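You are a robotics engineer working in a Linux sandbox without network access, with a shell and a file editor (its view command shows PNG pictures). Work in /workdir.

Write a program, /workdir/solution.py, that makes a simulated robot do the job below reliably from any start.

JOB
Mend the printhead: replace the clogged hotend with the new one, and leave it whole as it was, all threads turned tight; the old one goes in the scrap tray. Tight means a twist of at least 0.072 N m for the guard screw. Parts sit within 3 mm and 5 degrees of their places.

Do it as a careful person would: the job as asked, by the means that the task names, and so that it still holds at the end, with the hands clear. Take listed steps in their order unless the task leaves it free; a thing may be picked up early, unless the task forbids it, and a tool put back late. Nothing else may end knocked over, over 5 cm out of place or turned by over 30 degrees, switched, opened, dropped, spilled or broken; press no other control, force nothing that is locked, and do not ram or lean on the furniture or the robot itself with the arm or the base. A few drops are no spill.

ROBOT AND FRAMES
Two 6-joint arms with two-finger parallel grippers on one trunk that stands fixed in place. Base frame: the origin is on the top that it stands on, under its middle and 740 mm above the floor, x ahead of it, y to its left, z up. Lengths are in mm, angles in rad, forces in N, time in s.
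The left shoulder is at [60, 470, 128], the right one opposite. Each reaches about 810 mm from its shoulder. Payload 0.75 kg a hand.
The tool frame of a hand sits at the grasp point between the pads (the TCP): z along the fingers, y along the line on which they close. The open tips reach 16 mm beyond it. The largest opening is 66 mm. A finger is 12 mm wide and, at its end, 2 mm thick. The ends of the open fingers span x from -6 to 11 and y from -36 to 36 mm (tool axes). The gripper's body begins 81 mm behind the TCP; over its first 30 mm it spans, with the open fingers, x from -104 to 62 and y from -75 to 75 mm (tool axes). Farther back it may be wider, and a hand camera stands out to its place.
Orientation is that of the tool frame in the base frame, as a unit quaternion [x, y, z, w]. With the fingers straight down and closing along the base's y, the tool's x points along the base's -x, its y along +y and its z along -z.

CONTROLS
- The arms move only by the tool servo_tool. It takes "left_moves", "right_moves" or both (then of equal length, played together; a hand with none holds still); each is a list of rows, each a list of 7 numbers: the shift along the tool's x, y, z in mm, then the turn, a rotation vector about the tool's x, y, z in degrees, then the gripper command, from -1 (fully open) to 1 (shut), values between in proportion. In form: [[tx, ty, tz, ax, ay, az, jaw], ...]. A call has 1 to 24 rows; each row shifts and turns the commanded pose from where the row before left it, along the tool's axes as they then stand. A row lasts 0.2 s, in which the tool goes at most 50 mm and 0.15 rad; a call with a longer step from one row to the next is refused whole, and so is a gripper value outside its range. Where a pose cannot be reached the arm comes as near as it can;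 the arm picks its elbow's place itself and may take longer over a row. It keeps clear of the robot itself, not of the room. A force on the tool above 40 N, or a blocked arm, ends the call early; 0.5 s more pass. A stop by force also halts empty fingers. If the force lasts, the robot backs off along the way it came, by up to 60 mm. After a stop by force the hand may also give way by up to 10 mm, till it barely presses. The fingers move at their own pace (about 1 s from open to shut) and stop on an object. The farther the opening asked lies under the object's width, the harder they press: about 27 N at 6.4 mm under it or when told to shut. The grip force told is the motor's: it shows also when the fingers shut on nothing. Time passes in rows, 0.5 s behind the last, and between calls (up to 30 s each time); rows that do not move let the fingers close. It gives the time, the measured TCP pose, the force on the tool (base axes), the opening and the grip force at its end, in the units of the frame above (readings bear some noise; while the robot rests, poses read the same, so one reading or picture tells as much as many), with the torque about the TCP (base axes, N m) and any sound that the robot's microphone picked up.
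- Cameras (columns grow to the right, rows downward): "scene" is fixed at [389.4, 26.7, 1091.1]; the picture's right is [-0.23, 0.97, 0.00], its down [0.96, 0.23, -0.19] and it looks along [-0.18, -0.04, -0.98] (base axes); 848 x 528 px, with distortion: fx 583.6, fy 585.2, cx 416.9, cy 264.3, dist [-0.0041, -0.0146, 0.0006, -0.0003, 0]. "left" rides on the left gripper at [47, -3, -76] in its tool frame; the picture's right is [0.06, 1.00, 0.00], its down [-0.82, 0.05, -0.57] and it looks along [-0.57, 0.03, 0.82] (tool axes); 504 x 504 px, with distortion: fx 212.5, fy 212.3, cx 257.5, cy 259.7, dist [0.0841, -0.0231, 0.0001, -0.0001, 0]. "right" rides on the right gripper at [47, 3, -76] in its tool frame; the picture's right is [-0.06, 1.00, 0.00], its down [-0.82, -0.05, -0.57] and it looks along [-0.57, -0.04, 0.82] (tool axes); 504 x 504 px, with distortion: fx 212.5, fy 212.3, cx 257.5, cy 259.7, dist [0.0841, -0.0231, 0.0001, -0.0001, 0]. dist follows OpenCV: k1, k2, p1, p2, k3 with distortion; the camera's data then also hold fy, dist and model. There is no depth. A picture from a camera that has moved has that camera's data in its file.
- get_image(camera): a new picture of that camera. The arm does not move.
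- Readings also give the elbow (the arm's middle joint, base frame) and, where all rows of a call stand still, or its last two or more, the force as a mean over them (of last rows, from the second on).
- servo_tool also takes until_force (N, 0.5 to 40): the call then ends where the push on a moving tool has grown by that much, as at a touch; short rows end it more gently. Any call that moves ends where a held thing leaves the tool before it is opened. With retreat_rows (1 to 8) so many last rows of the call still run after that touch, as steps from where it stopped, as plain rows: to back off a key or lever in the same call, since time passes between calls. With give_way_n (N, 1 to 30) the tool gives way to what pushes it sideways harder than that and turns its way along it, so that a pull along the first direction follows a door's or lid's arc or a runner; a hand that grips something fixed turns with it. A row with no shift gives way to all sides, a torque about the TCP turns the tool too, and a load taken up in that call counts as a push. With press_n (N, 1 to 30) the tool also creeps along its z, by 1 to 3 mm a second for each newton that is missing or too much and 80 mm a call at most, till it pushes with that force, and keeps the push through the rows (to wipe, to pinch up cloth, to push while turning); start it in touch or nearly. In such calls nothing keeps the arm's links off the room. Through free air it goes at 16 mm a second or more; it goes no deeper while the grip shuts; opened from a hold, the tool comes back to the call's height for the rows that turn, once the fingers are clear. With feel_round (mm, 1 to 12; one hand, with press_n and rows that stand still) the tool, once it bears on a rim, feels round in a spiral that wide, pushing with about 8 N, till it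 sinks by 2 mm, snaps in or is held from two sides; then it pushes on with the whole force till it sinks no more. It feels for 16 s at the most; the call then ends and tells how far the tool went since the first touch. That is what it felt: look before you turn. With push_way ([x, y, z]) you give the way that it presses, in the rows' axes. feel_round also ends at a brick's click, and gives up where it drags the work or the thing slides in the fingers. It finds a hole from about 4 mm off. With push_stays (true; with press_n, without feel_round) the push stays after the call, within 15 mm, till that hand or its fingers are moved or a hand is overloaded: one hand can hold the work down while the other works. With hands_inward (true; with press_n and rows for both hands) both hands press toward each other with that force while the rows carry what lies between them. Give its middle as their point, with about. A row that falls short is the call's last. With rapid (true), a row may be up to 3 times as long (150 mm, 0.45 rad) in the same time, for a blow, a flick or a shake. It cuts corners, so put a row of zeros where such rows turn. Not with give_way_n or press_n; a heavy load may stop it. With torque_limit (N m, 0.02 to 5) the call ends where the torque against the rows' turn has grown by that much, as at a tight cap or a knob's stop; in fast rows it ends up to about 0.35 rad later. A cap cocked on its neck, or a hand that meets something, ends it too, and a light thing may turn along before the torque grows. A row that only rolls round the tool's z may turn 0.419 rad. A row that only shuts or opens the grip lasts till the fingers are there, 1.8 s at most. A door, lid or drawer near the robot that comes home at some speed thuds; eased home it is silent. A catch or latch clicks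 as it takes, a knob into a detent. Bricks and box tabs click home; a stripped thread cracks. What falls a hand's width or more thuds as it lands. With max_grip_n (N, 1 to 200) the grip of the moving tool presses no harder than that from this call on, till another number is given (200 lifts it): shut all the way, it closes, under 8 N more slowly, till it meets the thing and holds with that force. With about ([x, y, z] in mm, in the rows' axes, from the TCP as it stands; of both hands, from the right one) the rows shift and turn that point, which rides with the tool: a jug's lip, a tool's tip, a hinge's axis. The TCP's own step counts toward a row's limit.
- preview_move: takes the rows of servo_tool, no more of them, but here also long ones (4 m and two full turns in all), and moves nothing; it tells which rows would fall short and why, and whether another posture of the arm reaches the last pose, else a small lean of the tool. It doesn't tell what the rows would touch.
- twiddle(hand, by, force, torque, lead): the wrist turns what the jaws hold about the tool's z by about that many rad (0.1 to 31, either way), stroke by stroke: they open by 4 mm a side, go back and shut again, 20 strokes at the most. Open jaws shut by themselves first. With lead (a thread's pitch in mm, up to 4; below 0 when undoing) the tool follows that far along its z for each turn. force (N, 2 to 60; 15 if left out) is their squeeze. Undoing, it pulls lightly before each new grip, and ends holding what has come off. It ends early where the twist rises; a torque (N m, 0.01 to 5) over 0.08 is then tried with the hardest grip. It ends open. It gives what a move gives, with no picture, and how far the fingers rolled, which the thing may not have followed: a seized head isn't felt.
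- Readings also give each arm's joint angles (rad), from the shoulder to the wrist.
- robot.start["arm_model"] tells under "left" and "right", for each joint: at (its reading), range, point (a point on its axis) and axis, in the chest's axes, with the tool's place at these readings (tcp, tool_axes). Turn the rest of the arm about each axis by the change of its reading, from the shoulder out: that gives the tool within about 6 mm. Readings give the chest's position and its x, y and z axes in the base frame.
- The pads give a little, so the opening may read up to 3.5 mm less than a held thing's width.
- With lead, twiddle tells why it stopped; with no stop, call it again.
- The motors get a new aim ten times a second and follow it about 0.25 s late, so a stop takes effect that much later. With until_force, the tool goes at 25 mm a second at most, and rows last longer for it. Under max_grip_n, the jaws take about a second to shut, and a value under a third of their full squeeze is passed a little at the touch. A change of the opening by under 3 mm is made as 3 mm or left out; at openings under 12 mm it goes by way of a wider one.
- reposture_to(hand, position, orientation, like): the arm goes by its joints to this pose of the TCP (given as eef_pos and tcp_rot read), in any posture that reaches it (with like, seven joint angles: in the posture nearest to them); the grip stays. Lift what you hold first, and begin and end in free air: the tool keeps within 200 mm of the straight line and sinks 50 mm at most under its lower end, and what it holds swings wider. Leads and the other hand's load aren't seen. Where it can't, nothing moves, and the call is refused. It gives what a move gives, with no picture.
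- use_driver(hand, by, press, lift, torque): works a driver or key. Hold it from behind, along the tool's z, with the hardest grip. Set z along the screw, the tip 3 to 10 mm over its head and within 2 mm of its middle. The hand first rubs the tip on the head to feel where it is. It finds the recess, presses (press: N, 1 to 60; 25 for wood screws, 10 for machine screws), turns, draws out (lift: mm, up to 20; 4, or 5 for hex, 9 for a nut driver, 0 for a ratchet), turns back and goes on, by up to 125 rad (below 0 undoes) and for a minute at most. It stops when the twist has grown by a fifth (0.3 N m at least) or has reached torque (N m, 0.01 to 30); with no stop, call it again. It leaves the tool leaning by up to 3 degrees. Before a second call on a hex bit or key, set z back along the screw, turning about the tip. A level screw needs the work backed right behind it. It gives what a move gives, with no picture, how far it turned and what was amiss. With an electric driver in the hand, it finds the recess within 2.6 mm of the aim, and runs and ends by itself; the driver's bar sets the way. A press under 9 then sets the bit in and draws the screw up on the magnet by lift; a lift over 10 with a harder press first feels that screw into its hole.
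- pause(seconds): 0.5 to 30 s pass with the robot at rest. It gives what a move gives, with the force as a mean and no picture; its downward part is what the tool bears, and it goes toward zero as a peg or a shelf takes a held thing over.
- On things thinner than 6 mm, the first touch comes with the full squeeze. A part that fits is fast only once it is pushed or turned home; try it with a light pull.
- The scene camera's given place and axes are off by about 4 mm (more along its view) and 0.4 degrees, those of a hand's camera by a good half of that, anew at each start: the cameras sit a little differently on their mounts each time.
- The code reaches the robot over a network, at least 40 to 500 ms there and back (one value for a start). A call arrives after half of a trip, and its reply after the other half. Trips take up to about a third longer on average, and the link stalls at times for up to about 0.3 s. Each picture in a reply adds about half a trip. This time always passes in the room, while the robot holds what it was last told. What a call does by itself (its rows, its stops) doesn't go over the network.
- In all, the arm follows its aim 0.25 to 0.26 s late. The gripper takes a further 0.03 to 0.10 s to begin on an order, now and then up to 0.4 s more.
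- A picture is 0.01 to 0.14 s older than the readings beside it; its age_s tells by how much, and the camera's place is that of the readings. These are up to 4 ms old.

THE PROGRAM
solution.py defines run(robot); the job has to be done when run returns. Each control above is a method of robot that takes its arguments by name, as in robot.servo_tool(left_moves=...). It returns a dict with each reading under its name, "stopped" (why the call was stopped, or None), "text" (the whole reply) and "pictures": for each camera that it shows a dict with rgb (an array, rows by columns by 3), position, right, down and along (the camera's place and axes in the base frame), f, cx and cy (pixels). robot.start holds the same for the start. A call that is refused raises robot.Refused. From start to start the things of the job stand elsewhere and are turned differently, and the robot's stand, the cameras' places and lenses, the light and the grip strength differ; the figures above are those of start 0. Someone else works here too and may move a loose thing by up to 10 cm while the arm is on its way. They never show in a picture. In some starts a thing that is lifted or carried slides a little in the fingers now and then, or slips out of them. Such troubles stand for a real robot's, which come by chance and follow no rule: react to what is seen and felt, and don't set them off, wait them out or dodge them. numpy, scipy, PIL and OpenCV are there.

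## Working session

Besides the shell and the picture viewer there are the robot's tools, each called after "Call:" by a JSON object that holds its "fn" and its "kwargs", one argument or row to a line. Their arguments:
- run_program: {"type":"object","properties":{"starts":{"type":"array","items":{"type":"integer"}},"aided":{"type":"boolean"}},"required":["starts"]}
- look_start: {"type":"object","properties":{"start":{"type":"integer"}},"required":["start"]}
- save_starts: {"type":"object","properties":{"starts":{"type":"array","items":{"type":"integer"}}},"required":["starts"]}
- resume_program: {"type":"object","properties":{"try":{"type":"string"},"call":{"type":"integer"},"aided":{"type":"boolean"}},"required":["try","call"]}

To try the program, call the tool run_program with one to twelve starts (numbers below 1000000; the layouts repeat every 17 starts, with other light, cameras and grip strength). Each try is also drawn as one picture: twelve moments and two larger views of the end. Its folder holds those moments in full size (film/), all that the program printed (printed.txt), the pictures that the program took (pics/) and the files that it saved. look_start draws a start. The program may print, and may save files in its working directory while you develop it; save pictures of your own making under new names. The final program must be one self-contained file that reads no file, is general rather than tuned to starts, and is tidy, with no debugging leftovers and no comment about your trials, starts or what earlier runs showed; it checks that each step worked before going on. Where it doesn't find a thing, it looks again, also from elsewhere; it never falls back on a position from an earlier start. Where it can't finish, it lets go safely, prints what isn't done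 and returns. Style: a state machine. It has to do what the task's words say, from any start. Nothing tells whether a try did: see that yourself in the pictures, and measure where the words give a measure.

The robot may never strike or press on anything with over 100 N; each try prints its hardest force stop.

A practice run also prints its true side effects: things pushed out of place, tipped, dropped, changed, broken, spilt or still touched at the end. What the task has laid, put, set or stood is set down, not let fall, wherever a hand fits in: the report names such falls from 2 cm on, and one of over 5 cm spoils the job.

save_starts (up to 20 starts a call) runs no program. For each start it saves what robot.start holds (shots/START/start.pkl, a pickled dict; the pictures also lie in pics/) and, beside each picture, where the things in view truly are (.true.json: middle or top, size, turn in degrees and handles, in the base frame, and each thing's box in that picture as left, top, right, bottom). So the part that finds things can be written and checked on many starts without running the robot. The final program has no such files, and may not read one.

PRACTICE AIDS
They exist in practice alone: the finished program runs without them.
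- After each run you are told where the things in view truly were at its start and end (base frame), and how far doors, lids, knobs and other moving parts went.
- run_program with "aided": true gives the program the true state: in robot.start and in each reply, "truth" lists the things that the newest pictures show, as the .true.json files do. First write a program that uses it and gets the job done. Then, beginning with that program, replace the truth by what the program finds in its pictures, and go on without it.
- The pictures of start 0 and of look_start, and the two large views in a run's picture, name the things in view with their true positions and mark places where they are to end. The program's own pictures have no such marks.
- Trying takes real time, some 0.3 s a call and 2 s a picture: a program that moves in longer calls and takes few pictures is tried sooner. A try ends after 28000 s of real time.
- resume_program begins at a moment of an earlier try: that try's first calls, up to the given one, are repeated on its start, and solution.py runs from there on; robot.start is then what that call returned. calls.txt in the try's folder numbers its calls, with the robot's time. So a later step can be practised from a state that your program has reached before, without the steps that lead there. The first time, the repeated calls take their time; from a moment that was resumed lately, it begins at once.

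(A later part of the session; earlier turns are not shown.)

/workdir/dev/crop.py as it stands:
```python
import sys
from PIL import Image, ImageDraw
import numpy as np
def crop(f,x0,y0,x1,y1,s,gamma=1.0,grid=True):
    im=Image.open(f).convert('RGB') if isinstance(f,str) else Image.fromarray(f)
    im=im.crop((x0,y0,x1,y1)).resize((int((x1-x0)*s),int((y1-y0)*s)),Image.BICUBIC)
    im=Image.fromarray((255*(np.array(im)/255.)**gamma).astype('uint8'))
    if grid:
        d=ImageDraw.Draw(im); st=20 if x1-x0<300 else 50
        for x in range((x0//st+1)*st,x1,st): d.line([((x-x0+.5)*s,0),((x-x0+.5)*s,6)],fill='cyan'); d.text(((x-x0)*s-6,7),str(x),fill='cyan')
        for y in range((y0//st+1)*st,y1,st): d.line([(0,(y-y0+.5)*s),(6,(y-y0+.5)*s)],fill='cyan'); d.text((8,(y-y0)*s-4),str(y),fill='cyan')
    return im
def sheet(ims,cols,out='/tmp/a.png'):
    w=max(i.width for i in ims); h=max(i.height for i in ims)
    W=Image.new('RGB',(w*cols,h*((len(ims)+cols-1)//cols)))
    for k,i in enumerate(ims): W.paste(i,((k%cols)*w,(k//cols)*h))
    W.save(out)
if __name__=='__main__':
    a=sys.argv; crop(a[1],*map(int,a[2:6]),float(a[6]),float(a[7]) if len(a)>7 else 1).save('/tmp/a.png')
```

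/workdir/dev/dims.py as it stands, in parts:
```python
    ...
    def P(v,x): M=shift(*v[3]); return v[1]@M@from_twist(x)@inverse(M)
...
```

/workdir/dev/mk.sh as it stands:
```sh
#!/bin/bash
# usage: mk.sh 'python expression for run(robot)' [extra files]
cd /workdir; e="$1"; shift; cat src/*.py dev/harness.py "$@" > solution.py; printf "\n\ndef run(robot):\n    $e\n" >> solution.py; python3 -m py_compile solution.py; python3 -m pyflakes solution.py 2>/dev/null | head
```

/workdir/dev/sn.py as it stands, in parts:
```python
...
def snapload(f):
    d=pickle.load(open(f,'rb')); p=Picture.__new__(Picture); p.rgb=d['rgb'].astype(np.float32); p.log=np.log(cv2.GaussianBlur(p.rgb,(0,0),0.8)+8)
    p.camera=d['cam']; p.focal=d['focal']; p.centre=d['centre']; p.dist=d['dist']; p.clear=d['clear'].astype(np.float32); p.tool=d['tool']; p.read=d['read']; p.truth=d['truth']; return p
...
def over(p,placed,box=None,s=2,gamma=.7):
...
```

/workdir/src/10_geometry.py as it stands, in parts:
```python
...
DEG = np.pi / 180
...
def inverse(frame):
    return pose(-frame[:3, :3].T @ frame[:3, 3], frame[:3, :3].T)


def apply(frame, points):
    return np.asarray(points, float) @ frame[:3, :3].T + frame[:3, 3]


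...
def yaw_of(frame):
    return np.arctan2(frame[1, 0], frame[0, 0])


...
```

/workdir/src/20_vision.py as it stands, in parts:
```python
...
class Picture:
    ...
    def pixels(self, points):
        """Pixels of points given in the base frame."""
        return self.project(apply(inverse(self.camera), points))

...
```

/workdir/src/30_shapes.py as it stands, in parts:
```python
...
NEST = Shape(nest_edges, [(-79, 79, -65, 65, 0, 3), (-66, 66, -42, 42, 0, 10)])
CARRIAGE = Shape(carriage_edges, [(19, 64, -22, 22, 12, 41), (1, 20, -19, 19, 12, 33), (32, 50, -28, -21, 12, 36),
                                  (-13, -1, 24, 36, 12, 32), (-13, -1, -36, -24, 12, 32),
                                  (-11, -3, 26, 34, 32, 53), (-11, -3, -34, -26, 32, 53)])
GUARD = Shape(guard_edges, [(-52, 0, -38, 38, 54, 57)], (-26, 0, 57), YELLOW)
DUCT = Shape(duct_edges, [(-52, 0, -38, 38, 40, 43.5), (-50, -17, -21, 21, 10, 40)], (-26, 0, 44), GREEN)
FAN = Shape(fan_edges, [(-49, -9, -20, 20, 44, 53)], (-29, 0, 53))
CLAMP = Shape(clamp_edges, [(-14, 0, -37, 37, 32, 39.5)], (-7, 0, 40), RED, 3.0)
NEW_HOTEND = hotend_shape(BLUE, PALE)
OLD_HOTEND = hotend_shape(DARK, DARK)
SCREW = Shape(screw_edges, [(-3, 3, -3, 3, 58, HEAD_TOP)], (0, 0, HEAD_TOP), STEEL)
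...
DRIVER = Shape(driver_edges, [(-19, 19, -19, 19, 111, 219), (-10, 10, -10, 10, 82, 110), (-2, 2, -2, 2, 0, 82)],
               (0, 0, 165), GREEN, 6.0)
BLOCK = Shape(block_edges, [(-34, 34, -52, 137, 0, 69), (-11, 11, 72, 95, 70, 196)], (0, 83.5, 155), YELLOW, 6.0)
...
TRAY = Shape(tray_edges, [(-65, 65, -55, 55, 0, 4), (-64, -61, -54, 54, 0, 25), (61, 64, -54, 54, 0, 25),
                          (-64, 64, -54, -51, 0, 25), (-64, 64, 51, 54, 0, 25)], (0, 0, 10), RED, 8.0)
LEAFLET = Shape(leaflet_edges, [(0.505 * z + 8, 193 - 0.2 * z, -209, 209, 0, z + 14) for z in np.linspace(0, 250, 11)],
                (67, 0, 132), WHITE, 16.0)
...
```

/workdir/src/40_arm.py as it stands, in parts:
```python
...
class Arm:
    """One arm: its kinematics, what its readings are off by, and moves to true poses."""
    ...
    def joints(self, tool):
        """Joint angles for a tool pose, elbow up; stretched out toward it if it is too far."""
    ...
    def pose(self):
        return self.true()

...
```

```bash
cd /workdir && cat runs/043*/trace.txt
```

```text
=== survey call 0 t=0
[0] t=0 > rise left
[2] t=6 > rise right
[5] spot printhead (array([192.,  82.]), 0) 
[8] spot leaflet (array([393., 100.]), 6) 
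[8] spot tool block (array([ 251., -178.]), -21)  est[ 266. -138.   35.] true[ 261. -151.   35.] y-110.9/-111.0 t0.0/0
[8] spot electric driver (array([ 248., -217.]), 160)  est[ 247.7 -217.     6. ] true[ 246. -191.    6.] y69.5/None t0.0/[0.01, 0.0, 1.0]
[8] spot scrap tray (array([  66., -305.]), -89)  est[  66.1 -304.7   13. ] true[  68. -275.   13.] y-179.3/-90.0 t0.0/0
[8] spot new hotend (array([  72., -129.]), -39)  est[  47.4 -109.4   11. ] true[  41. -123.   11.] y-128.6/-133.0 t0.0/0
=== calibrate call 8 t=11
[8] t=11 > learn_arm left 
[12] obs l [11.8 12.4 -0.7 -1.3  1.6  0.6] print:0.85 carri:1.00 hoten:0.84 clamp:0.25 duct:0.75 fan:0.75 guard:0.83 screw:0.45 screw:0.50
[14] obs l [ 0.2  0.6  0.7 -0.1  0.1 -0.1] print:0.83 carri:0.71 hoten:1.00 clamp:0.00 duct:0.50 fan:0.81 guard:0.88 screw:0.35 screw:0.60
[17] obs l [ 0.3  0.2  0.1  0.1 -0.3  0.2] print:0.77 carri:0.83 hoten:0.00 clamp:0.48 duct:0.42 fan:0.69 guard:0.88 screw:0.30 screw:0.20
[19] obs l [-0.2 -0.2 -0.7 -0.1  0.   0. ] print:0.85 carri:0.83 hoten:0.88 clamp:0.30 duct:0.95 fan:0.69 guard:0.85 screw:0.75 screw:0.55
[20] t=40 > learn_arm right 
[24] obs r [ 1.9 -1.8 -0.  -0.6  1.8 -2. ] print:0.95 carri:0.59 hoten:0.75 clamp:0.38 duct:1.00 fan:0.75 guard:0.70 screw:0.40 screw:0.40
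[26] obs r [-1.2 -2.5 -1.2 -1.   0.6 -0.1] print:0.79 carri:0.77 hoten:0.38 clamp:0.50 duct:0.64 fan:0.00 guard:0.81 screw:0.75 screw:0.55
[28] obs r [ 0.7  0.   0.7  0.3 -0.1  0.1] print:0.89 carri:0.84 hoten:0.00 clamp:0.19 duct:0.57 fan:0.62 guard:0.82 screw:0.50 screw:0.45
[28] t=50 > look_round
[33] spot new hotend (array([  69., -139.]), -36)  est[  43.  -120.5   11. ] true[  41. -123.   11.] y-125.8/-133.0 t0.0/0
[33] spot electric driver (array([ 247., -188.]), 161)  est[ 246.8 -188.3    6. ] true[ 246. -191.    6.] y71.1/None t0.0/[0.01, 0.0, 1.0]
[33] spot tool block (array([ 244., -187.]), -21)  est[ 259.2 -147.1   35. ] true[ 261. -151.   35.] y-110.9/-111.0 t0.0/0
[33] spot scrap tray (array([  72., -277.]), -89)  est[  72.  -276.8   13. ] true[  68. -275.   13.] y-179.3/-90.0 t0.0/0
[33] spot leaflet (array([386.,  81.]), 8) 
=== unscrew call 33 t=54
=== end call 33 t=54
```

View /workdir/runs/043_start2/film.png

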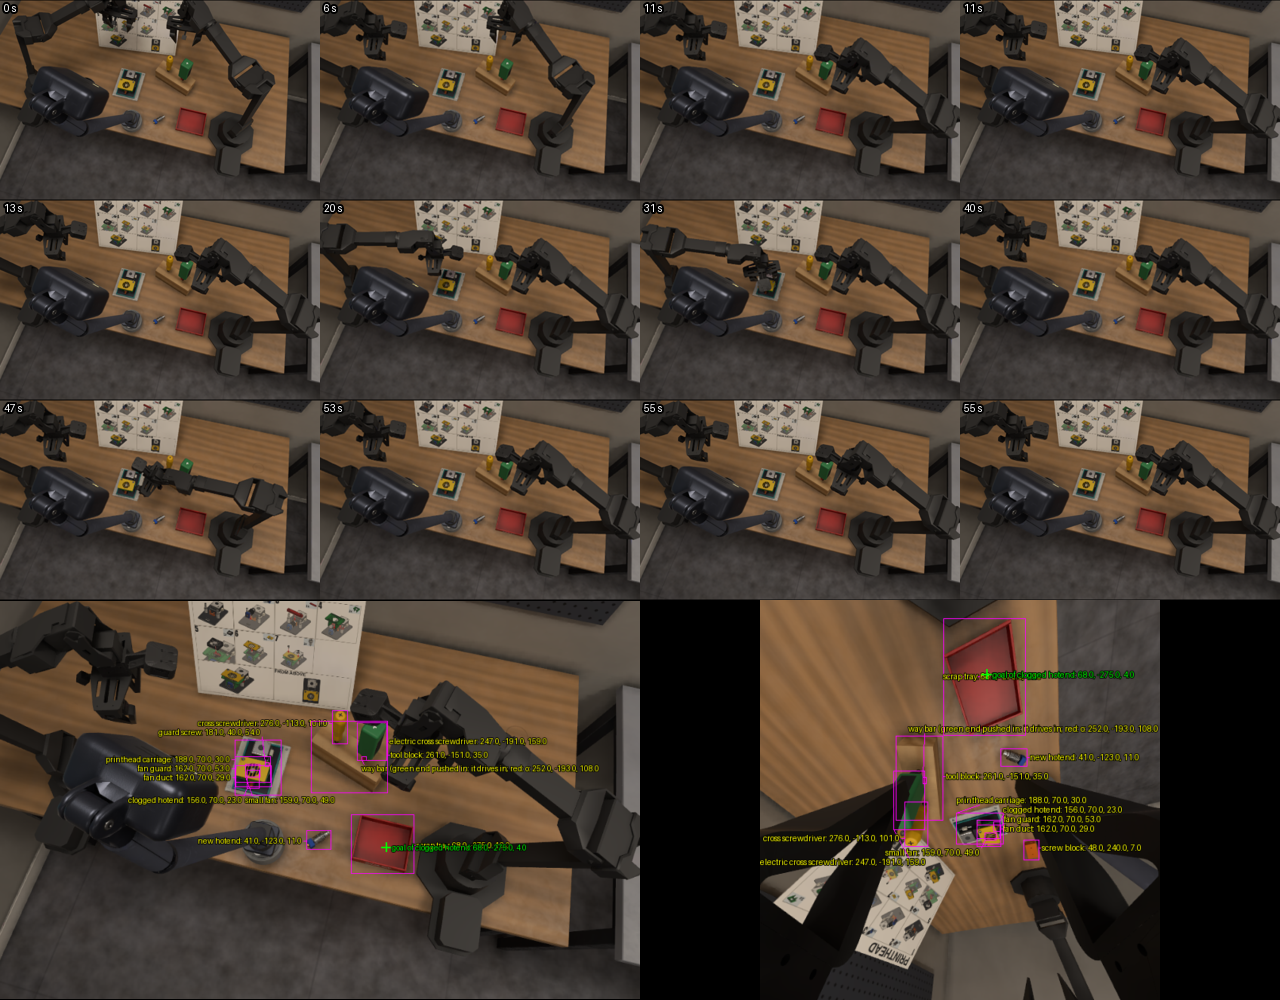

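```bash
cd /workdir && dev/mk.sh "harness(robot, lambda j: j.run('unscrew'), resume=('043',33), stop='guard_off')"; tail -3 runs/043*/calls.txt
```

```text
31 54.3 s servo_tool
32 54.4 s get_image
33 54.5 s get_image
```

Call:
{"fn": "resume_program", "kwargs": {
  "try": "043_start2",
  "call": 33,
  "aided": true
}}

```text
start 2: the program ran to its end; ended at 116 s after 51 calls; force stops 1, the hardest at 40 N; side effects: ph drivers power is still touched; picture: runs/044_start2/film.png
truly, at the start (base frame, mm): new hotend middle [41.0, -123.0, 11.0], turned -133.0 degrees; neck clamp middle [181.0, 70.0, 35.0], turned -90.0 degrees; fan duct middle [162.0, 70.0, 29.0], turned -90.0 degrees; small fan middle [159.0, 70.0, 49.0], turned -90.0 degrees; fan guard middle [162.0, 70.0, 53.0], turned -90.0 degrees; guard screw middle [181.0, 40.0, 54.0], turned -90.0 degrees; clogged hotend middle [156.0, 70.0, 23.0], turned -90.0 degrees; scrap tray top [68.0, -275.0, 4.0], turned -90.0 degrees; electric cross screwdriver middle [247.0, -191.0, 159.0], turned -111.0 degrees; cross screwdriver middle [276.0, -113.0, 101.0], turned -111.0 degrees; way bar (green end pushed in: it drives in; red: o middle [252.0, -193.0, 108.0], slid to -5.0 (shut -5.0, open 5.0); leaflet middle [482.0, 96.0, 133.0], turned -84.0 degrees; tool block middle [261.0, -151.0, 35.0], turned -111.0 degrees; printhead carriage middle [188.0, 70.0, 30.0], turned -90.0 degrees; scrap tray middle [68.0, -275.0, 13.0], turned -90.0 degrees
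truly, at the end (base frame, mm): new hotend middle [41.0, -123.0, 11.0], turned -133.0 degrees; neck clamp middle [181.0, 70.0, 35.0], turned -90.0 degrees; fan duct middle [162.0, 70.0, 29.0], turned -90.0 degrees; small fan middle [159.0, 70.0, 49.0], turned -90.0 degrees; fan guard middle [162.0, 70.0, 53.0], turned -90.0 degrees; guard screw middle [181.0, 100.0, 54.0], turned -90.0 degrees; guard screw middle [181.0, 40.0, 54.0], turned -90.0 degrees; clogged hotend middle [156.0, 70.0, 23.0], turned -90.0 degrees; scrap tray top [68.0, -275.0, 4.0], turned -90.0 degrees; electric cross screwdriver middle [196.0, 87.0, 232.0], turned -103.0 degrees; way bar (green end pushed in: it drives in; red: o middle [201.0, 89.0, 181.0], slid to -5.0 (shut -5.0, open 5.0); electric cross screwdriver shaft middle [198.0, 94.0, 128.0], turned to 6222.6 degrees (shut 0.0, open 360.0); printhead carriage middle [188.0, 70.0, 30.0], turned -90.0 degrees; leaflet middle [482.0, 96.0, 133.0], turned -84.0 degrees; cross screwdriver middle [274.0, -119.0, 101.0], turned -112.0 degrees; screw block middle [48.0, 240.0, 7.0], turned -90.0 degrees
truly, parts that move: way bar (green end pushed in: it drives in; red: o slides from -5 (shut) to 5 (open) mm: -5 at the start, -5 to -5 on the way, -5 at the end; electric cross screwdriver shaft turns from 0 (shut) to 360 (open) degrees: -0 at the start, -0 to 6222.6 on the way, 6222.6 at the end
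unscrew: the right hand was stopped: stopped in row 4 (right hand): the force on the tool passed its limit at 40 N (the readings are from after the stop); the commanded pose is now the measured one
stopped
t 116.4 calls 84
```

```bash
cd /workdir && cat runs/044*/trace.txt
```

```text
=== unscrew call 33 t=0
[33] t=0 > work_screws 
=== take_driver call 33 t=0
[35] obs r - drive:0.96  est[ 247.5 -185.5    7.2] true[ 246. -191.    6.] y-110.4/None t0.5/[0.01, 0.0, 1.0]
[37] obs r - drive:0.90 block:0.78  est[ 247.5 -186.3    7.6] true[ 246. -191.    6.] y-110.6/None t0.4/[0.01, 0.0, 1.0]  est[ 261.4 -148.6   36.2] true[ 261. -151.   35.] y-110.6/-111.0 t0.3/0
[43] obs r - drive:0.81  est[ 246.8 -186.6    8.3] true[ 246. -191.    6.] y-111.5/None t0.5/[0.0, 0.0, 1.0]
[47] obs r - drive:0.75  est[ 242.3 -193.1   94.3] true[ 240. -198.   92.] y-110.4/None t1.0/[0.01, 0.01, 1.0]
[47] t=71 > set_bar 
[47] t=71 > turn_screw right guard screw 
[49] obs r [-0.1  0.1  0.4 -0.2 -0.4 -0. ] print:0.93 carri:0.79 hoten:0.78 clamp:0.00 duct:0.00 fan:0.75 guard:0.77 screw:0.40 screw:0.69 drive:0.79  est[183.1  41.7  77.7] true[183.  38.  77.] y-104.1/None t0.6/[-0.01, 0.01, 1.0]
[52] obs l [ 0.8 -0.2  0.3  0.1 -0.1  0. ] print:0.83 carri:0.68 hoten:0.30 clamp:0.25 duct:0.37 fan:0.77 guard:0.70 screw:0.40 screw:0.45 drive:0.66  est[178.6  41.9  73.8] true[178.  41.  72.] y-103.1/None t0.1/[0.0, 0.0, 1.0]
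[55] obs l [ 0.   0.2 -0.2  0.1  0.1  0.1] print:0.80 carri:0.70 hoten:0.00 clamp:0.73 duct:0.54 fan:0.12 guard:0.86 screw:0.65 screw:0.50 drive:0.80  est[177.6  42.6  73.6] true[178.  40.  71.] y-102.8/None t0.3/[0.0, 0.0, 1.0]
[62] obs l [-0.9  0.6  0.4  0.  -0.1  0. ] print:0.79 carri:0.67 hoten:0.00 clamp:0.87 duct:0.61 fan:0.00 guard:0.80 screw:0.55 screw:0.59 drive:0.85  est[180.   41.5  61.8] true[181.  40.  60.] y-103.0/None t0.1/[-0.01, 0.0, 1.0]
[69] obs l [-0.5  0.3 -0.1 -0.1 -0.   0. ] print:0.80 carri:0.74 hoten:0.12 clamp:0.80 duct:0.63 fan:0.25 guard:0.82 screw:0.65 screw:0.35 drive:0.83  est[179.9  43.8  66.1] true[181.  43.  65.] y-103.0/None t0.3/[0.0, -0.01, 1.0]
[83] t=114 > turn_screw left guard screw 
[84] !! None stopped in row 4 (right hand): the force on the tool passed its limit at 40 N (the readings are from after the stop); the commanded pose is now the measured one
=== recover call 84 t=116
=== end call 84 t=116
```

View /workdir/runs/044_start2/film.png

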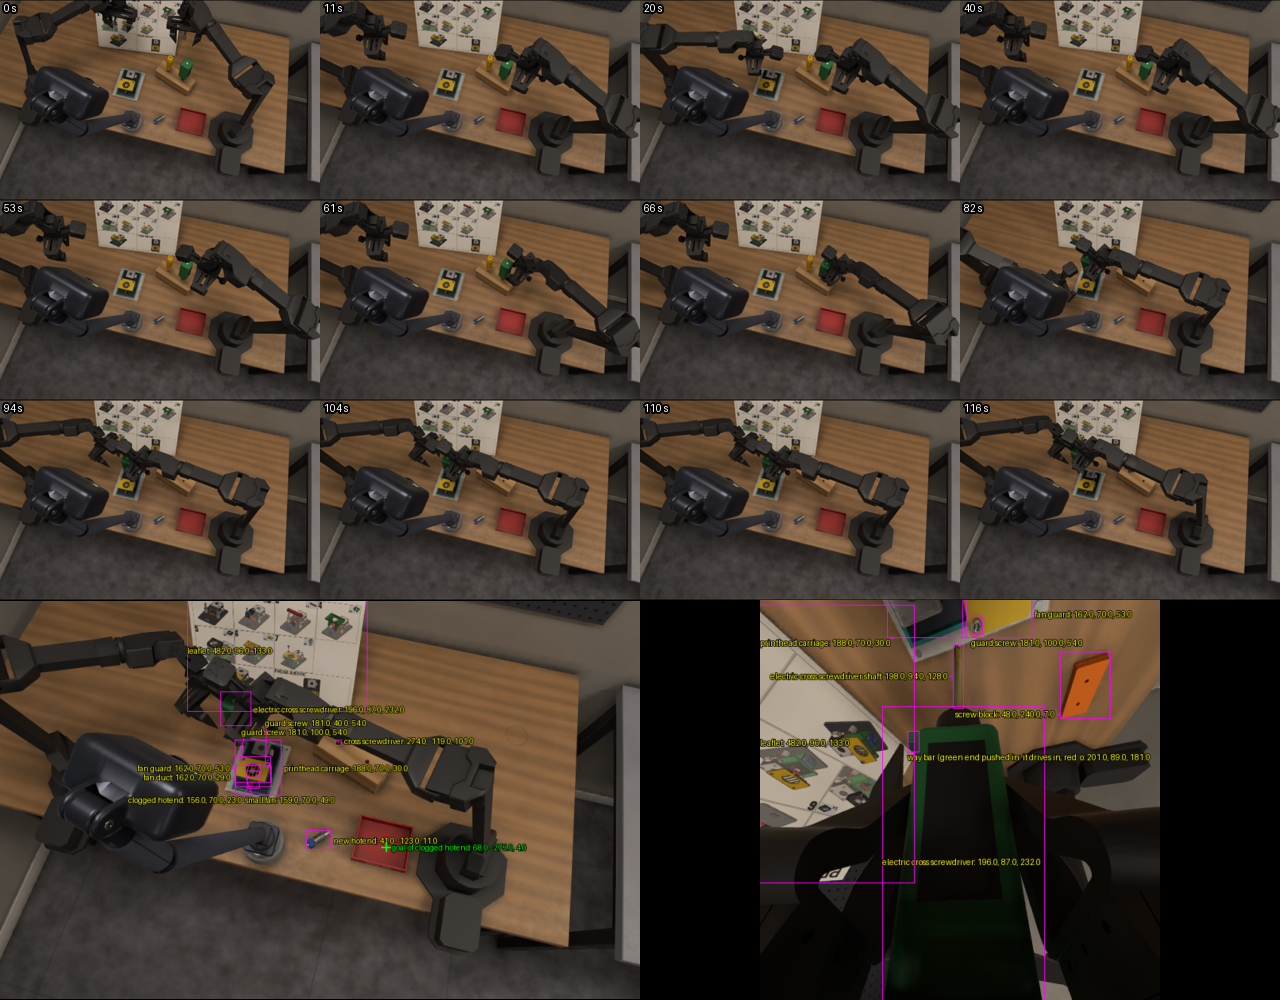

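```bash
cd /workdir && cat > dev/lg.py <<'EOF'
import pickle,sys,glob
sys.path.insert(0,'/workdir/dev')
from sn import *
def load(run): return pickle.load(open(glob.glob(f'/workdir/runs/{run}*/log.pkl')[0],'rb'))
def rd(r,s): return pose(r[s+'_eef_pos'],Rotation.from_quat(r[s+'_tcp_rot']).as_matrix())
def show(run,a,b,side,point=(0,0,0),names=()):
    for n,k,kw,r in load(run):
        if a<=n<=b and k!='get_image' and side+'_eef_pos' in r:
            mv=kw.get(side+'_moves'); q=np.delete(r[side+'_joint angles'],2)
            t=[(x.get('pivot') or x.get('centre')) for x in r.get('truth',[]) if any(m in x['name'] for m in names)]
            print(n,f"{r['clock']:.1f}",len(mv) if mv else '-',apply(rd(r,side),point).round(1),(q*1000).round().astype(int),np.round(r[side+'_contact_force']),r[side+'_opening'],r.get('heard') or '',*t)
def O(run,n):
    f=glob.glob(f'/workdir/runs/{run}*/o_{n}.pkl')[0]; p=snapload(f); p.d=pickle.load(open(f,'rb')); return p
SH={'printhead':NEST,'carriage':CARRIAGE,'fan guard':GUARD,'fan duct':DUCT,'neck clamp':CLAMP,'clogged hotend':OLD_HOTEND,'new hotend':NEW_HOTEND,'small fan':FAN,'left guard screw':SCREW,'right guard screw':SCREW,'electric driver':DRIVER,'tool block':BLOCK,'scrap tray':TRAY,'leaflet':LEAFLET}
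def ov(run,n,box=None,s=2,gamma=.7):
    p=O(run,n); return over(p,[(SH[k],p.d['placed'][k]) for k in p.d['drawn']],box,s,gamma)
def CK(run,n): return pickle.load(open(glob.glob(f'/workdir/runs/{run}*/ck_{n}.pkl')[0],'rb'))
EOF
python3 -c "
from dev.lg import *
d=CK('044',84); tip=d['things']['electric driver']['place'][:3,3]; print(tip)
show('044',37,84,'right',tip)
for a in d['arms']: print(a['lag'].T*1000)
"
```

```text
[ 88.96  -1.04 114.55]
38 62.6 4 [ 247.4 -187.9    8.3] [ 881 -372 2340  332  571 -513] [2. 0. 5.] 66.0 
39 63.4 1 [ 246.9 -187.     9.5] [ 885 -375 2342  335  569 -513] [ 4.  5. -1.] 66.0 
40 64.2 1 [ 245.8 -187.2    9.8] [ 885 -377 2342  335  572 -513] [2. 7. 0.] 66.0 
41 65.0 1 [ 246.5 -187.6    9.3] [ 885 -379 2344  332  569 -508] [2. 3. 4.] 66.0 
42 66.5 2 [ 245.1 -187.8    9. ] [ 883 -379 2347  344  569 -522] [-1.  3.  2.] 41.6 
44 67.9 3 [ 242.4 -190.4   14.3] [ 878 -400 2346  349  595 -541] [ 1.  6. -8.] 41.6 
45 70.1 8 [ 240.1 -193.6   68. ] [ 874 -457 2197  276  805 -445] [ -0.   0. -11.] 41.6 
46 71.3 3 [ 239.9 -194.1   95. ] [ 874 -469 2115  255  897 -412] [-1.  1. -9.] 41.6 
48 75.4 16 [178.6  42.8  80.7] [1347  162 1508  -14  817   38] [ -2. -13.  -7.] 41.6 
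50 76.9 2 [174.6  47.4  76.4] [1347  166 1525   10  787   12] [ 2. 11.  0.] 41.6 
51 82.0 - [174.4  46.7  75.9] [1347  164 1529   10  785   12] [ 2. 10.  0.] 41.6 
53 88.3 - [174.1  45.9  75.6] [1347  162 1531   10  785   10] [ 1.  7. -1.] 41.6 
54 90.0 - [174.2  45.9  75.5] [1347  162 1531   10  785   10] [ 1.  6. -2.] 41.6 
56 91.3 1 [175.8  46.6  64.6] [1347  175 1548    3  761   19] [1. 0. 2.] 41.6 
57 92.2 1 [176.7  46.1  63.1] [1347  175 1553    0  756   21] [ 1.  4. -4.] 41.6 
58 93.0 1 [176.7  46.5  63.5] [1346  175 1552    2  754   21] [ 1. -1. -8.] 41.6 
59 93.8 1 [177.8  46.9  64.6] [1346  173 1552   -2  754   21] [ 2.  6. -6.] 41.6 
60 94.5 1 [176.8  48.7  65.4] [1346  173 1552    2  749   19] [ 3. 11. -4.] 41.6 
61 95.3 1 [177.1  46.3  64.5] [1346  173 1552    0  756   19] [ -2. -10.  -6.] 41.6 
63 96.7 1 [176.7  46.2  64.5] [1346  173 1552    2  757   19] [ 0.  1. -8.] 41.6 
64 97.5 1 [176.3  46.9  64.9] [1346  173 1550    2  756   19] [ 0. -3. -6.] 41.6 
65 98.3 1 [175.   48.1  65.4] [1346  173 1550    9  754   19] [-0.  4. -6.] 41.6 
66 99.1 1 [176.7  48.2  64.6] [1346  173 1553    3  749   17] [ 3. 14. -1.] 41.6 
67 99.9 1 [175.4  46.1  63.9] [1346  173 1553    9  756   17] [ -3. -12.  -7.] 41.6 
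68 100.8 1 [177.1  48.5  68.8] [1344  173 1541    5  763   17] [-0.  2. -7.] 41.6 
70 102.9 5 [183.8  46.9  61.1] [1344  175 1564  -23  735   31] [ 2. -4. -3.] 41.6 
71 103.7 1 [182.9  46.7  60.8] [1344  176 1564  -21  737   31] [2. 2. 3.] 41.6 
72 104.5 1 [182.8  47.7  60.8] [1344  176 1564  -19  733   33] [-0. -3.  9.] 41.6 
73 105.3 1 [183.1  46.9  60.8] [1344  176 1564  -23  735   37] [ 2.  3. 12.] 41.6 
74 106.1 1 [182.3  46.8  61. ] [1344  175 1564  -16  737   30] [-1.  0. 15.] 41.6 
75 106.8 1 [182.5  46.3  61. ] [1347  175 1566  -26  737   38] [ 2.  4. 16.] 41.6 
76 107.6 1 [182.5  46.6  60.8] [1347  175 1566  -24  737   37] [-1. -3. 14.] 41.6 
77 108.4 1 [182.4  47.   60.8] [1347  175 1566  -24  735   35] [-1. -3. 14.] 41.6 
78 109.2 1 [182.6  47.4  60.8] [1347  175 1564  -24  735   33] [ 1. -1. 15.] 41.6 
79 110.0 1 [182.7  47.4  60.8] [1347  175 1564  -24  735   35] [-1.  1. 14.] 41.6 
80 110.8 1 [182.6  47.4  60.8] [1347  175 1564  -24  735   35] [ 0.  0. 16.] 41.6 
81 111.6 1 [182.5  47.5  60.8] [1347  175 1564  -24  735   35] [-2. -1. 14.] 41.6 
82 113.2 5 [180.9  43.3  64.3] [1347  175 1546  -16  770   21] [  1.   2. -10.] 41.6 
83 114.5 4 [177.1  43.2  84.5] [1346  168 1487   -5  841   28] [  0.   2. -10.] 41.6 
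84 116.4 4 [192.8  89.6  83.6] [1342  367 1192  -14  958   28] [2. 4. 1.] 41.6 
[[ 1.54  1.56 -7.77 -0.1   9.3   2.16]
 [ 3.82  8.46  8.5   1.74  2.74  8.94]]
[[ -0.49 -12.97 -11.36   9.18  -4.39  -7.39]
 [  2.76  12.23   6.74   5.4    4.07   8.38]]
```

```bash
cd /workdir && python3 -c "
from dev.lg import *
sheet([ov('044',n,None,1.3) for n in (49,52,55,69)],2)
" 2>&1 | tail -3; cat dev/crop.py
```

```text
import sys
from PIL import Image, ImageDraw
import numpy as np
def crop(f,x0,y0,x1,y1,s,gamma=1.0,grid=True):
    im=Image.open(f).convert('RGB') if isinstance(f,str) else Image.fromarray(f)
    im=im.crop((x0,y0,x1,y1)).resize((int((x1-x0)*s),int((y1-y0)*s)),Image.BICUBIC)
    im=Image.fromarray((255*(np.array(im)/255.)**gamma).astype('uint8'))
    if grid:
        d=ImageDraw.Draw(im); st=20 if x1-x0<300 else 50
        for x in range((x0//st+1)*st,x1,st): d.line([((x-x0+.5)*s,0),((x-x0+.5)*s,6)],fill='cyan'); d.text(((x-x0)*s-6,7),str(x),fill='cyan')
        for y in range((y0//st+1)*st,y1,st): d.line([(0,(y-y0+.5)*s),(6,(y-y0+.5)*s)],fill='cyan'); d.text((8,(y-y0)*s-4),str(y),fill='cyan')
    return im
def sheet(ims,cols,out='/tmp/a.png'):
    w=max(i.width for i in ims); h=max(i.height for i in ims)
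    W=Image.new('RGB',(w*cols,h*((len(ims)+cols-1)//cols)))
    for k,i in enumerate(ims): W.paste(i,((k%cols)*w,(k//cols)*h))
    W.save(out)
if __name__=='__main__':
    a=sys.argv; crop(a[1],*map(int,a[2:6]),float(a[6]),float(a[7]) if len(a)>7 else 1).save('/tmp/a.png')
```

View /tmp/a.png

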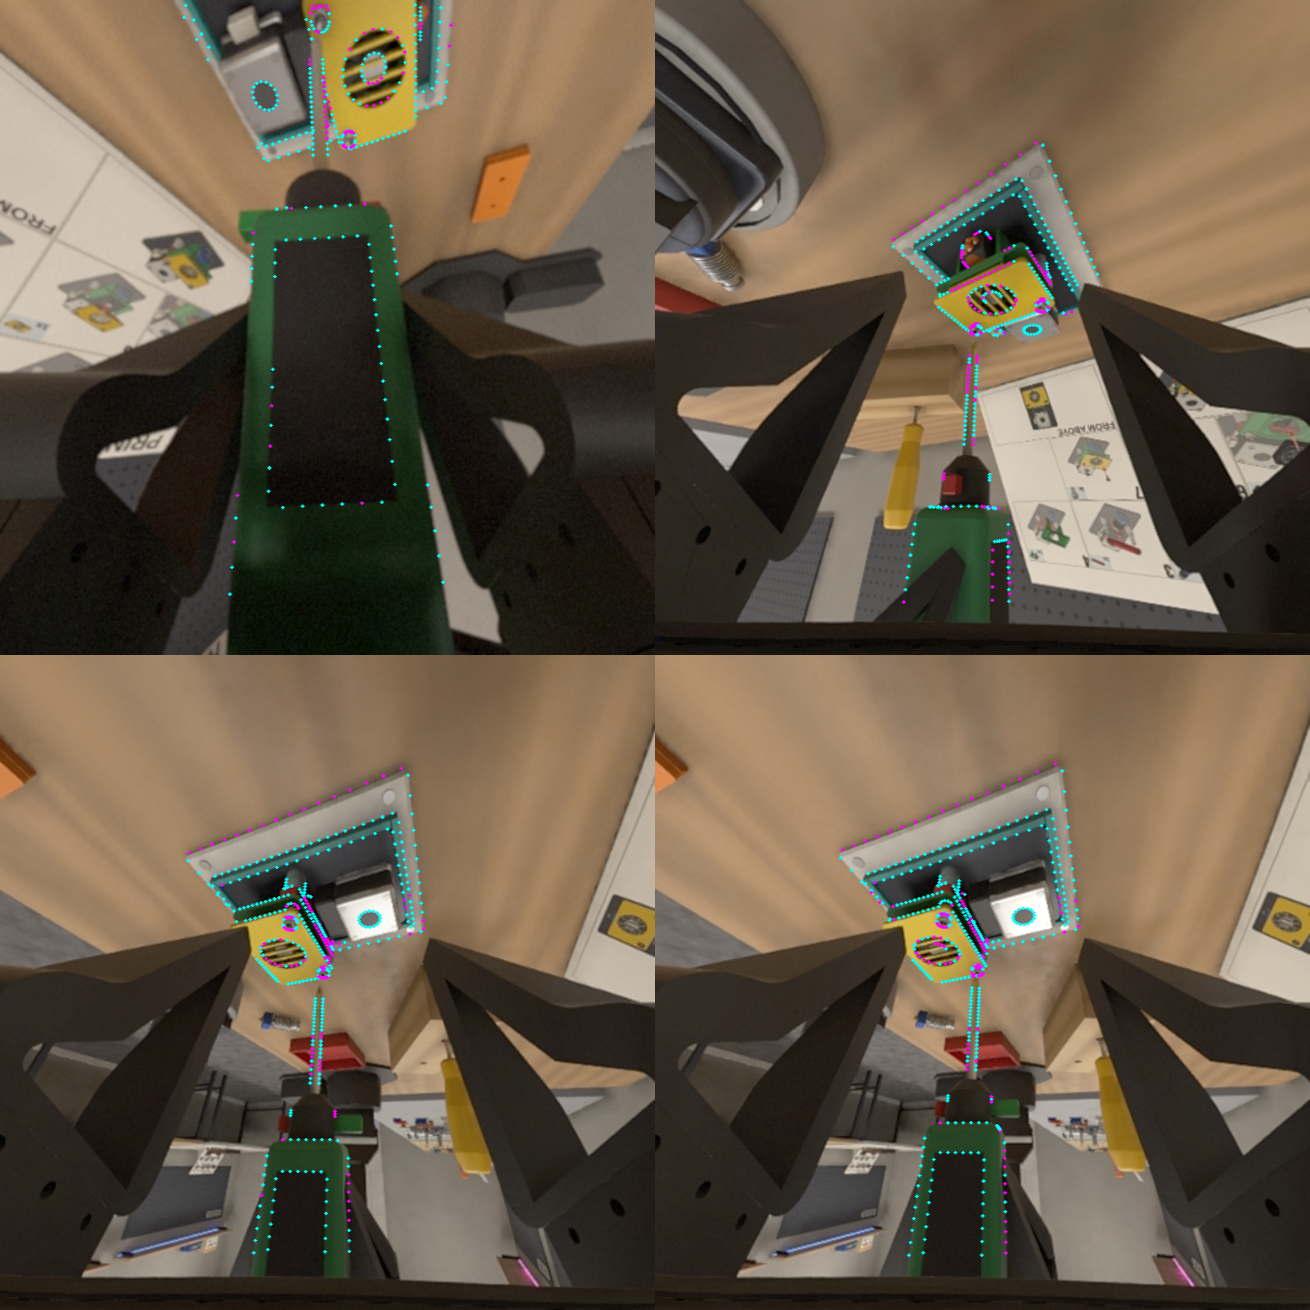

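```bash
cd /workdir && cat >> dev/lg.py <<'EOF'
class _R:
    start=pickle.load(open('/workdir/shots/2/start.pkl','rb'))
def cmds(run,ckn,a,b,side,point=(0,0,0)):
    d=CK(run,ckn); arm=Arm(_R,side); arm.__dict__.update(d['arms'][side=='right']); c=arm.command
    for n,k,kw,r in load(run):
        if n<=ckn: continue
        mv=kw.get(side+'_moves')
        if mv:
            for m in mv: c=c@pose(m[:3],np.array(m[3:6])*DEG)
            R=rd(r,side)
            if a<=n<=b:
                q=np.delete(r[side+'_joint angles'],2); qc=arm.joints(c)
                print(n,len(mv),'tip',apply(R,point).round(1),'q',(q*1000).round().astype(int),'c-q',((qc-q)*1000).round().astype(int),'ik-q',((arm.joints(R)-q)*1000).round().astype(int),np.round(r[side+'_contact_force']))
            if r.get('stopped'): c=R
EOF
python3 -c "
from dev.lg import *
cmds('044',33,34,84,'right',(88.96,-1.04,114.55))
"
```

```text
34 20 tip [ 233.7 -234.4   64.8] q [ 763 -588 2299  347  859 -585] c-q [12 12  0 -8 -2  9] ik-q [-3 -2  2  3  0 -2] [ 1. -0.  5.]
36 3 tip [ 237.6 -207.5   39. ] q [ 848 -489 2323  316  709 -503] c-q [  9  12   1 -11   1  20] ik-q [ 2 -3  3 -3 -3  4] [ 2. -2.  4.]
38 4 tip [ 247.4 -187.9    8.3] q [ 881 -372 2340  332  571 -513] c-q [8 9 4 0 2 1] ik-q [-1 -1  3  6 -1 -6] [2. 0. 5.]
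39 1 tip [ 246.9 -187.     9.5] q [ 885 -375 2342  335  569 -513] c-q [  1 -11   4  -2   5   3] ik-q [ 1 -2  1 -5 -1  6] [ 4.  5. -1.]
40 1 tip [ 245.8 -187.2    9.8] q [ 885 -377 2342  335  572 -513] c-q [  0 -11   6  -9   0  13] ik-q [ 1 -2  2 -2 -1  4] [2. 7. 0.]
41 1 tip [ 246.5 -187.6    9.3] q [ 885 -379 2344  332  569 -508] c-q [-3  3  4 -3  6  6] ik-q [ 1  0  2 -2 -2  2] [2. 3. 4.]
42 2 tip [ 245.2 -187.8    9. ] q [ 883 -379 2347  344  569 -522] c-q [ -1   3   1 -15   6  20] ik-q [-1  0  0 -2  3  4] [-1.  3.  2.]
44 3 tip [ 242.4 -190.4   14.3] q [ 878 -400 2346  349  595 -541] c-q [ -8 -12 -15   8  13  -8] ik-q [-1 -1  0  1  2  1] [ 1.  6. -8.]
45 8 tip [ 240.1 -193.6   68. ] q [ 874 -457 2197  276  805 -445] c-q [ -4 -11 -24  -5   5  14] ik-q [-2 -2  3  4 -2 -4] [ -0.   0. -11.]
46 3 tip [ 239.9 -194.1   95. ] q [ 874 -469 2115  255  897 -412] c-q [ -3  -9 -21  -5   0  13] ik-q [-1 -1  2  0 -1 -1] [-1.  1. -9.]
48 16 tip [178.6  42.8  80.7] q [1347  162 1508  -14  817   38] c-q [  2   3 -25  13  -4  -2] ik-q [-1  0  1  1  1 -1] [ -2. -13.  -7.]
50 2 tip [174.7  47.4  76.4] q [1347  166 1525   10  787   12] c-q [ -5 -24   7  24 -14 -19] ik-q [ 0 -2  1  2  0 -2] [ 2. 11.  0.]
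56 1 tip [175.8  46.6  64.6] q [1347  175 1548    3  761   19] c-q [  0  -1   7  10 -16   0] ik-q [-1 -3  3  2 -3  0] [1. 0. 2.]
57 1 tip [176.7  46.   63.1] q [1347  175 1553    0  756   21] c-q [ -4 -25 -11  21  -8 -11] ik-q [ 0 -2  2 -2 -1  2] [ 1.  4. -4.]
58 1 tip [176.7  46.5  63.5] q [1346  175 1552    2  754   21] c-q [  2 -28 -10  12  -9  -7] ik-q [ 0 -2  3 -2  0  2] [ 1. -1. -8.]
59 1 tip [177.8  46.9  64.6] q [1346  173 1552   -2  754   21] c-q [ -2 -29 -11  18 -10  -7] ik-q [ 0 -2  2  0 -1 -1] [ 2.  6. -6.]
60 1 tip [176.8  48.6  65.4] q [1346  173 1552    2  749   19] c-q [  5 -29  -2  12  -7  -7] ik-q [ 1 -2  3  0 -2  2] [ 3. 11. -4.]
61 1 tip [177.1  46.3  64.5] q [1346  173 1552    0  756   19] c-q [ -3  -2 -15  18  -3  -7] ik-q [ 0 -2  2 -1 -1  3] [ -2. -10.  -6.]
63 1 tip [176.7  46.2  64.5] q [1346  173 1552    2  757   19] c-q [  1 -27 -12  13 -10  -6] ik-q [ 0 -2  1 -1  0  2] [ 0.  1. -8.]
64 1 tip [176.3  46.9  64.9] q [1346  173 1550    2  756   19] c-q [ -2 -14 -13  15  -7  -7] ik-q [ 0 -1  2  0  0  3] [ 0. -3. -6.]
65 1 tip [175.   48.1  65.4] q [1346  173 1550    9  754   19] c-q [ -4 -26 -12   9  -6  -6] ik-q [ 1 -2  3 -1 -2  2] [-0.  4. -6.]
66 1 tip [176.7  48.2  64.6] q [1346  173 1553    3  749   17] c-q [  5 -29   3   5  -5  -5] ik-q [ 0 -2  3  2 -1  0] [ 3. 14. -1.]
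67 1 tip [175.4  46.1  63.9] q [1346  173 1553    9  756   17] c-q [ -6  -1 -19   5   1   9] ik-q [ 0 -3  4 -3 -3  4] [ -3. -12.  -7.]
68 1 tip [177.1  48.5  68.8] q [1344  173 1541    5  763   17] c-q [ -5 -28 -10   9 -11  -3] ik-q [ 1 -2  1 -1 -1  2] [-0.  2. -7.]
70 5 tip [183.8  46.9  61.1] q [1344  175 1564  -23  735   31] c-q [ 4 -1 -1 23  1 -3] ik-q [ 1 -2  2 -3 -1  4] [ 2. -4. -3.]
71 1 tip [182.9  46.7  60.8] q [1344  176 1564  -21  737   31] c-q [ 4  7  6 22  5 -3] ik-q [ 0 -2  0  2  0 -1] [2. 2. 3.]
72 1 tip [182.8  47.7  60.8] q [1344  176 1564  -19  733   33] c-q [ 5 15 16 15 12 -1] ik-q [ 0 -2  2 -1 -1  2] [-0. -3.  9.]
73 1 tip [183.1  46.9  60.8] q [1344  176 1564  -23  735   37] c-q [ 6 26 25 15 19 -5] ik-q [ 1 -3  2  0  0  1] [ 2.  3. 12.]
74 1 tip [182.3  46.8  61. ] q [1344  175 1564  -16  737   30] c-q [ 6 26 26  7 16  0] ik-q [ 0 -2  2 -2 -2  1] [-1.  0. 15.]
75 1 tip [182.5  46.3  61. ] q [1347  175 1566  -26  737   38] c-q [ 4 27 23 11 15 -5] ik-q [ 0 -3  1  0 -1  0] [ 2.  4. 16.]
76 1 tip [182.5  46.6  60.8] q [1347  175 1566  -24  737   37] c-q [ 2 27 23  9 14 -7] ik-q [ 0 -2  0 -2 -1  2] [-1. -3. 14.]
77 1 tip [182.4  47.   60.8] q [1347  175 1566  -24  735   35] c-q [ 1 28 24 10 13 -7] ik-q [-1 -2  1  2 -1 -2] [-1. -3. 14.]
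78 1 tip [182.6  47.3  60.8] q [1347  175 1564  -24  735   33] c-q [ 0 28 26  7 12 -3] ik-q [ 0 -2  3  0 -3  2] [ 1. -1. 15.]
79 1 tip [182.7  47.3  60.8] q [1347  175 1564  -24  735   35] c-q [-1 28 25  6 13 -5] ik-q [ 0 -2  3  0 -3 -1] [-1.  1. 14.]
80 1 tip [182.6  47.3  60.8] q [1347  175 1564  -24  735   35] c-q [-2 28 25  5 14 -4] ik-q [ 0 -2  3  0 -3  0] [ 0.  0. 16.]
81 1 tip [182.5  47.4  60.8] q [1347  175 1564  -24  735   35] c-q [-3 28 25  4 15 -4] ik-q [ 0 -2  3 -1 -3  0] [-2. -1. 14.]
82 5 tip [180.9  43.3  64.3] q [1347  175 1546  -16  770   21] c-q [  0 -27 -20  27   3  -9] ik-q [-1 -3  4  1 -3 -2] [  1.   2. -10.]
83 4 tip [177.1  43.2  84.5] q [1346  168 1487   -5  841   28] c-q [  0 -28 -18  16  -4   1] ik-q [ 0 -1  0  0  0  0] [  0.   2. -10.]
84 4 tip [192.8  89.5  83.6] q [1342  367 1192  -14  958   28] c-q [ 29   8 -33  27 -33 -18] ik-q [ 1 -3  4  0 -3  0] [2. 4. 1.]
```

```bash
cd /workdir && cat dev/dims.py; python3 -c "
from dev.lg import *
ims=[]
for n in (49,52,55,62,69):
    p=O('044',n); P=p.d['placed']; D=P['electric driver']; H=P['carriage']
    print(n,'tip in H',apply(inverse(H),D[:3,3]),'carriage',H[:3,3],yaw_of(H)/DEG,[ (t['pivot']) for t in p.truth if 'shaft' in t['name']],[t['centre'] for t in p.truth if t['name']=='guard screw'])
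    c=p.pixels(D[:3,3][None])[0].astype(int)
    ims.append(ov('044',n,(c[0]-30,max(0,c[1]-25),c[0]+30,max(0,c[1]-25)+60),7))
sheet(ims,3)
"
```

```text
exec(open('/workdir/dev/sn.py').read())
def fitdims(make,p0,sig,views,names=None,show=True):
    """make(params)->Shape ; views=[(picture,pose,sigma6,mid)] ; joint Gauss-Newton over dims and poses"""
    p=np.array(p0,float); sig=np.array(sig,float); n=len(p); xs=[np.zeros(6) for v in views]
    def P(v,x): M=shift(*v[3]); return v[1]@M@from_twist(x)@inverse(M)
    for k,v in enumerate(views):
        sh=make(p); f=Fit(v[0],lambda x:[(sh,inverse(v[0].camera)@P(v,x))],v[2],(10,8,6,4,3,2)); xs[k]=f.x
    for reach in (4,3,2,2,1.5,1.5):
        J=[];R=[]
        for k,v in enumerate(views):
            pic=v[0]; T=inverse(pic.camera)@P(v,xs[k]); eye=inverse(T)[:3,3]
            rows=np.vstack(make(p).edges(eye)); pts=apply(T,rows[:,:3]); ok=(sample(pic.clear,pic.project(pts))>.99)
            spot,nr,found=find_steps(pic,T,rows,reach); ok&=found>.12
            def m(pp,x):
                r=np.vstack(make(pp).edges(eye))
                if len(r)!=len(rows): return None
                return ((pic.project(apply(inverse(pic.camera)@P(v,x),r[:,:3]))-spot)*nr).sum(1)[ok]
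            r=m(p,xs[k]); j=np.zeros((len(r),n+6*len(views)))
            for i in range(n):
                a=m(p+np.eye(n)[i]*1e-3,xs[k])
                j[:,i]=(a-r)*1e3 if a is not None else (r-m(p-np.eye(n)[i]*1e-3,xs[k]))*1e3
            for i in range(6): j[:,n+6*k+i]=(m(p,xs[k]+np.eye(6)[i]*1e-5)-r)*1e5
            J.append(j);R.append(r)
        J=np.vstack(J);R=np.concatenate(R); S=np.r_[sig,np.concatenate([v[2] for v in views])]; x0=np.r_[p-p0,np.concatenate(xs)]
        left=R
        for sc in np.geomspace(reach,.4,8):
            w=1/(1+(left/sc)**2)**2/.4**2; A=J.T@(J*w[:,None])+np.diag(1/S**2); d=-np.linalg.solve(A,J.T@(w*R)+x0/S**2); left=R+J@d
        p=p+d[:n]; xs=[x+d[n+6*k:n+6*k+6] for k,x in enumerate(xs)]
    sd=np.sqrt(np.diag(np.linalg.inv(A)))
    print(' '.join(f'{(names or "p "*n).split()[i]}={p[i]:.2f}({sd[i]:.2f})' for i in range(n)),'inl',(np.abs(left)<.8).sum(),len(left))
    for x in xs: print('   ',x*[1,1,1,57,57,57])
    return p,[P(v,x) for v,x in zip(views,xs)]
def bbox(p,sh,T,m=15):
    px=p.pixels(apply(T,np.vstack(sh.edges(apply(inverse(T),p.camera[:3,3])))[:,:3])); c=(px.min(0)+px.max(0))/2; r=int((px.max(0)-px.min(0)).max()/2+m)
    return (int(c[0]-r),int(c[1]-r),int(c[0]+r),int(c[1]+r))
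def show(sh,views,poses,cols=4,size=360):
    ims=[]
    for v,T in zip(views,poses):
        b=bbox(v[0],sh,T); ims.append(over(v[0],[(sh,T)],b,size/(b[2]-b[0])))
    return ims
SEAT=[.6,.6,.1,.003,.003,.01]; FREE=[4,4,3,.05,.05,.05]; TABLE=[5,5,2,.01,.01,.05]
49 tip in H [ -4.22 -30.54  77.69] carriage [187.02  72.38   0.06] 0.5309094980134488 [[183.0, 38.0, 77.0]] [[181.0, 100.0, 54.0], [181.0, 40.0, 54.0]]
52 tip in H [ -8.63 -30.35  73.78] carriage [186.97  72.4    0.02] 0.5224184397571823 [[178.0, 41.0, 72.0]] [[181.0, 100.0, 54.0], [181.0, 40.0, 54.0]]
55 tip in H [ -9.55 -29.73  73.57] carriage [186.94  72.43   0.02] 0.4978063077220866 [[178.0, 40.0, 71.0]] [[181.0, 100.0, 54.0], [181.0, 40.0, 54.0]]
62 tip in H [ -7.23 -30.92  61.85] carriage [186.99  72.47  -0.05] 0.4732330837903663 [[181.0, 40.0, 60.0]] [[181.0, 100.0, 54.0], [181.0, 40.0, 54.0]]
69 tip in H [ -7.38 -28.61  66.22] carriage [187.04  72.48  -0.09] 0.4587953111039746 [[181.0, 43.0, 65.0]] [[181.0, 100.0, 54.0], [181.0, 40.0, 54.0]]
```

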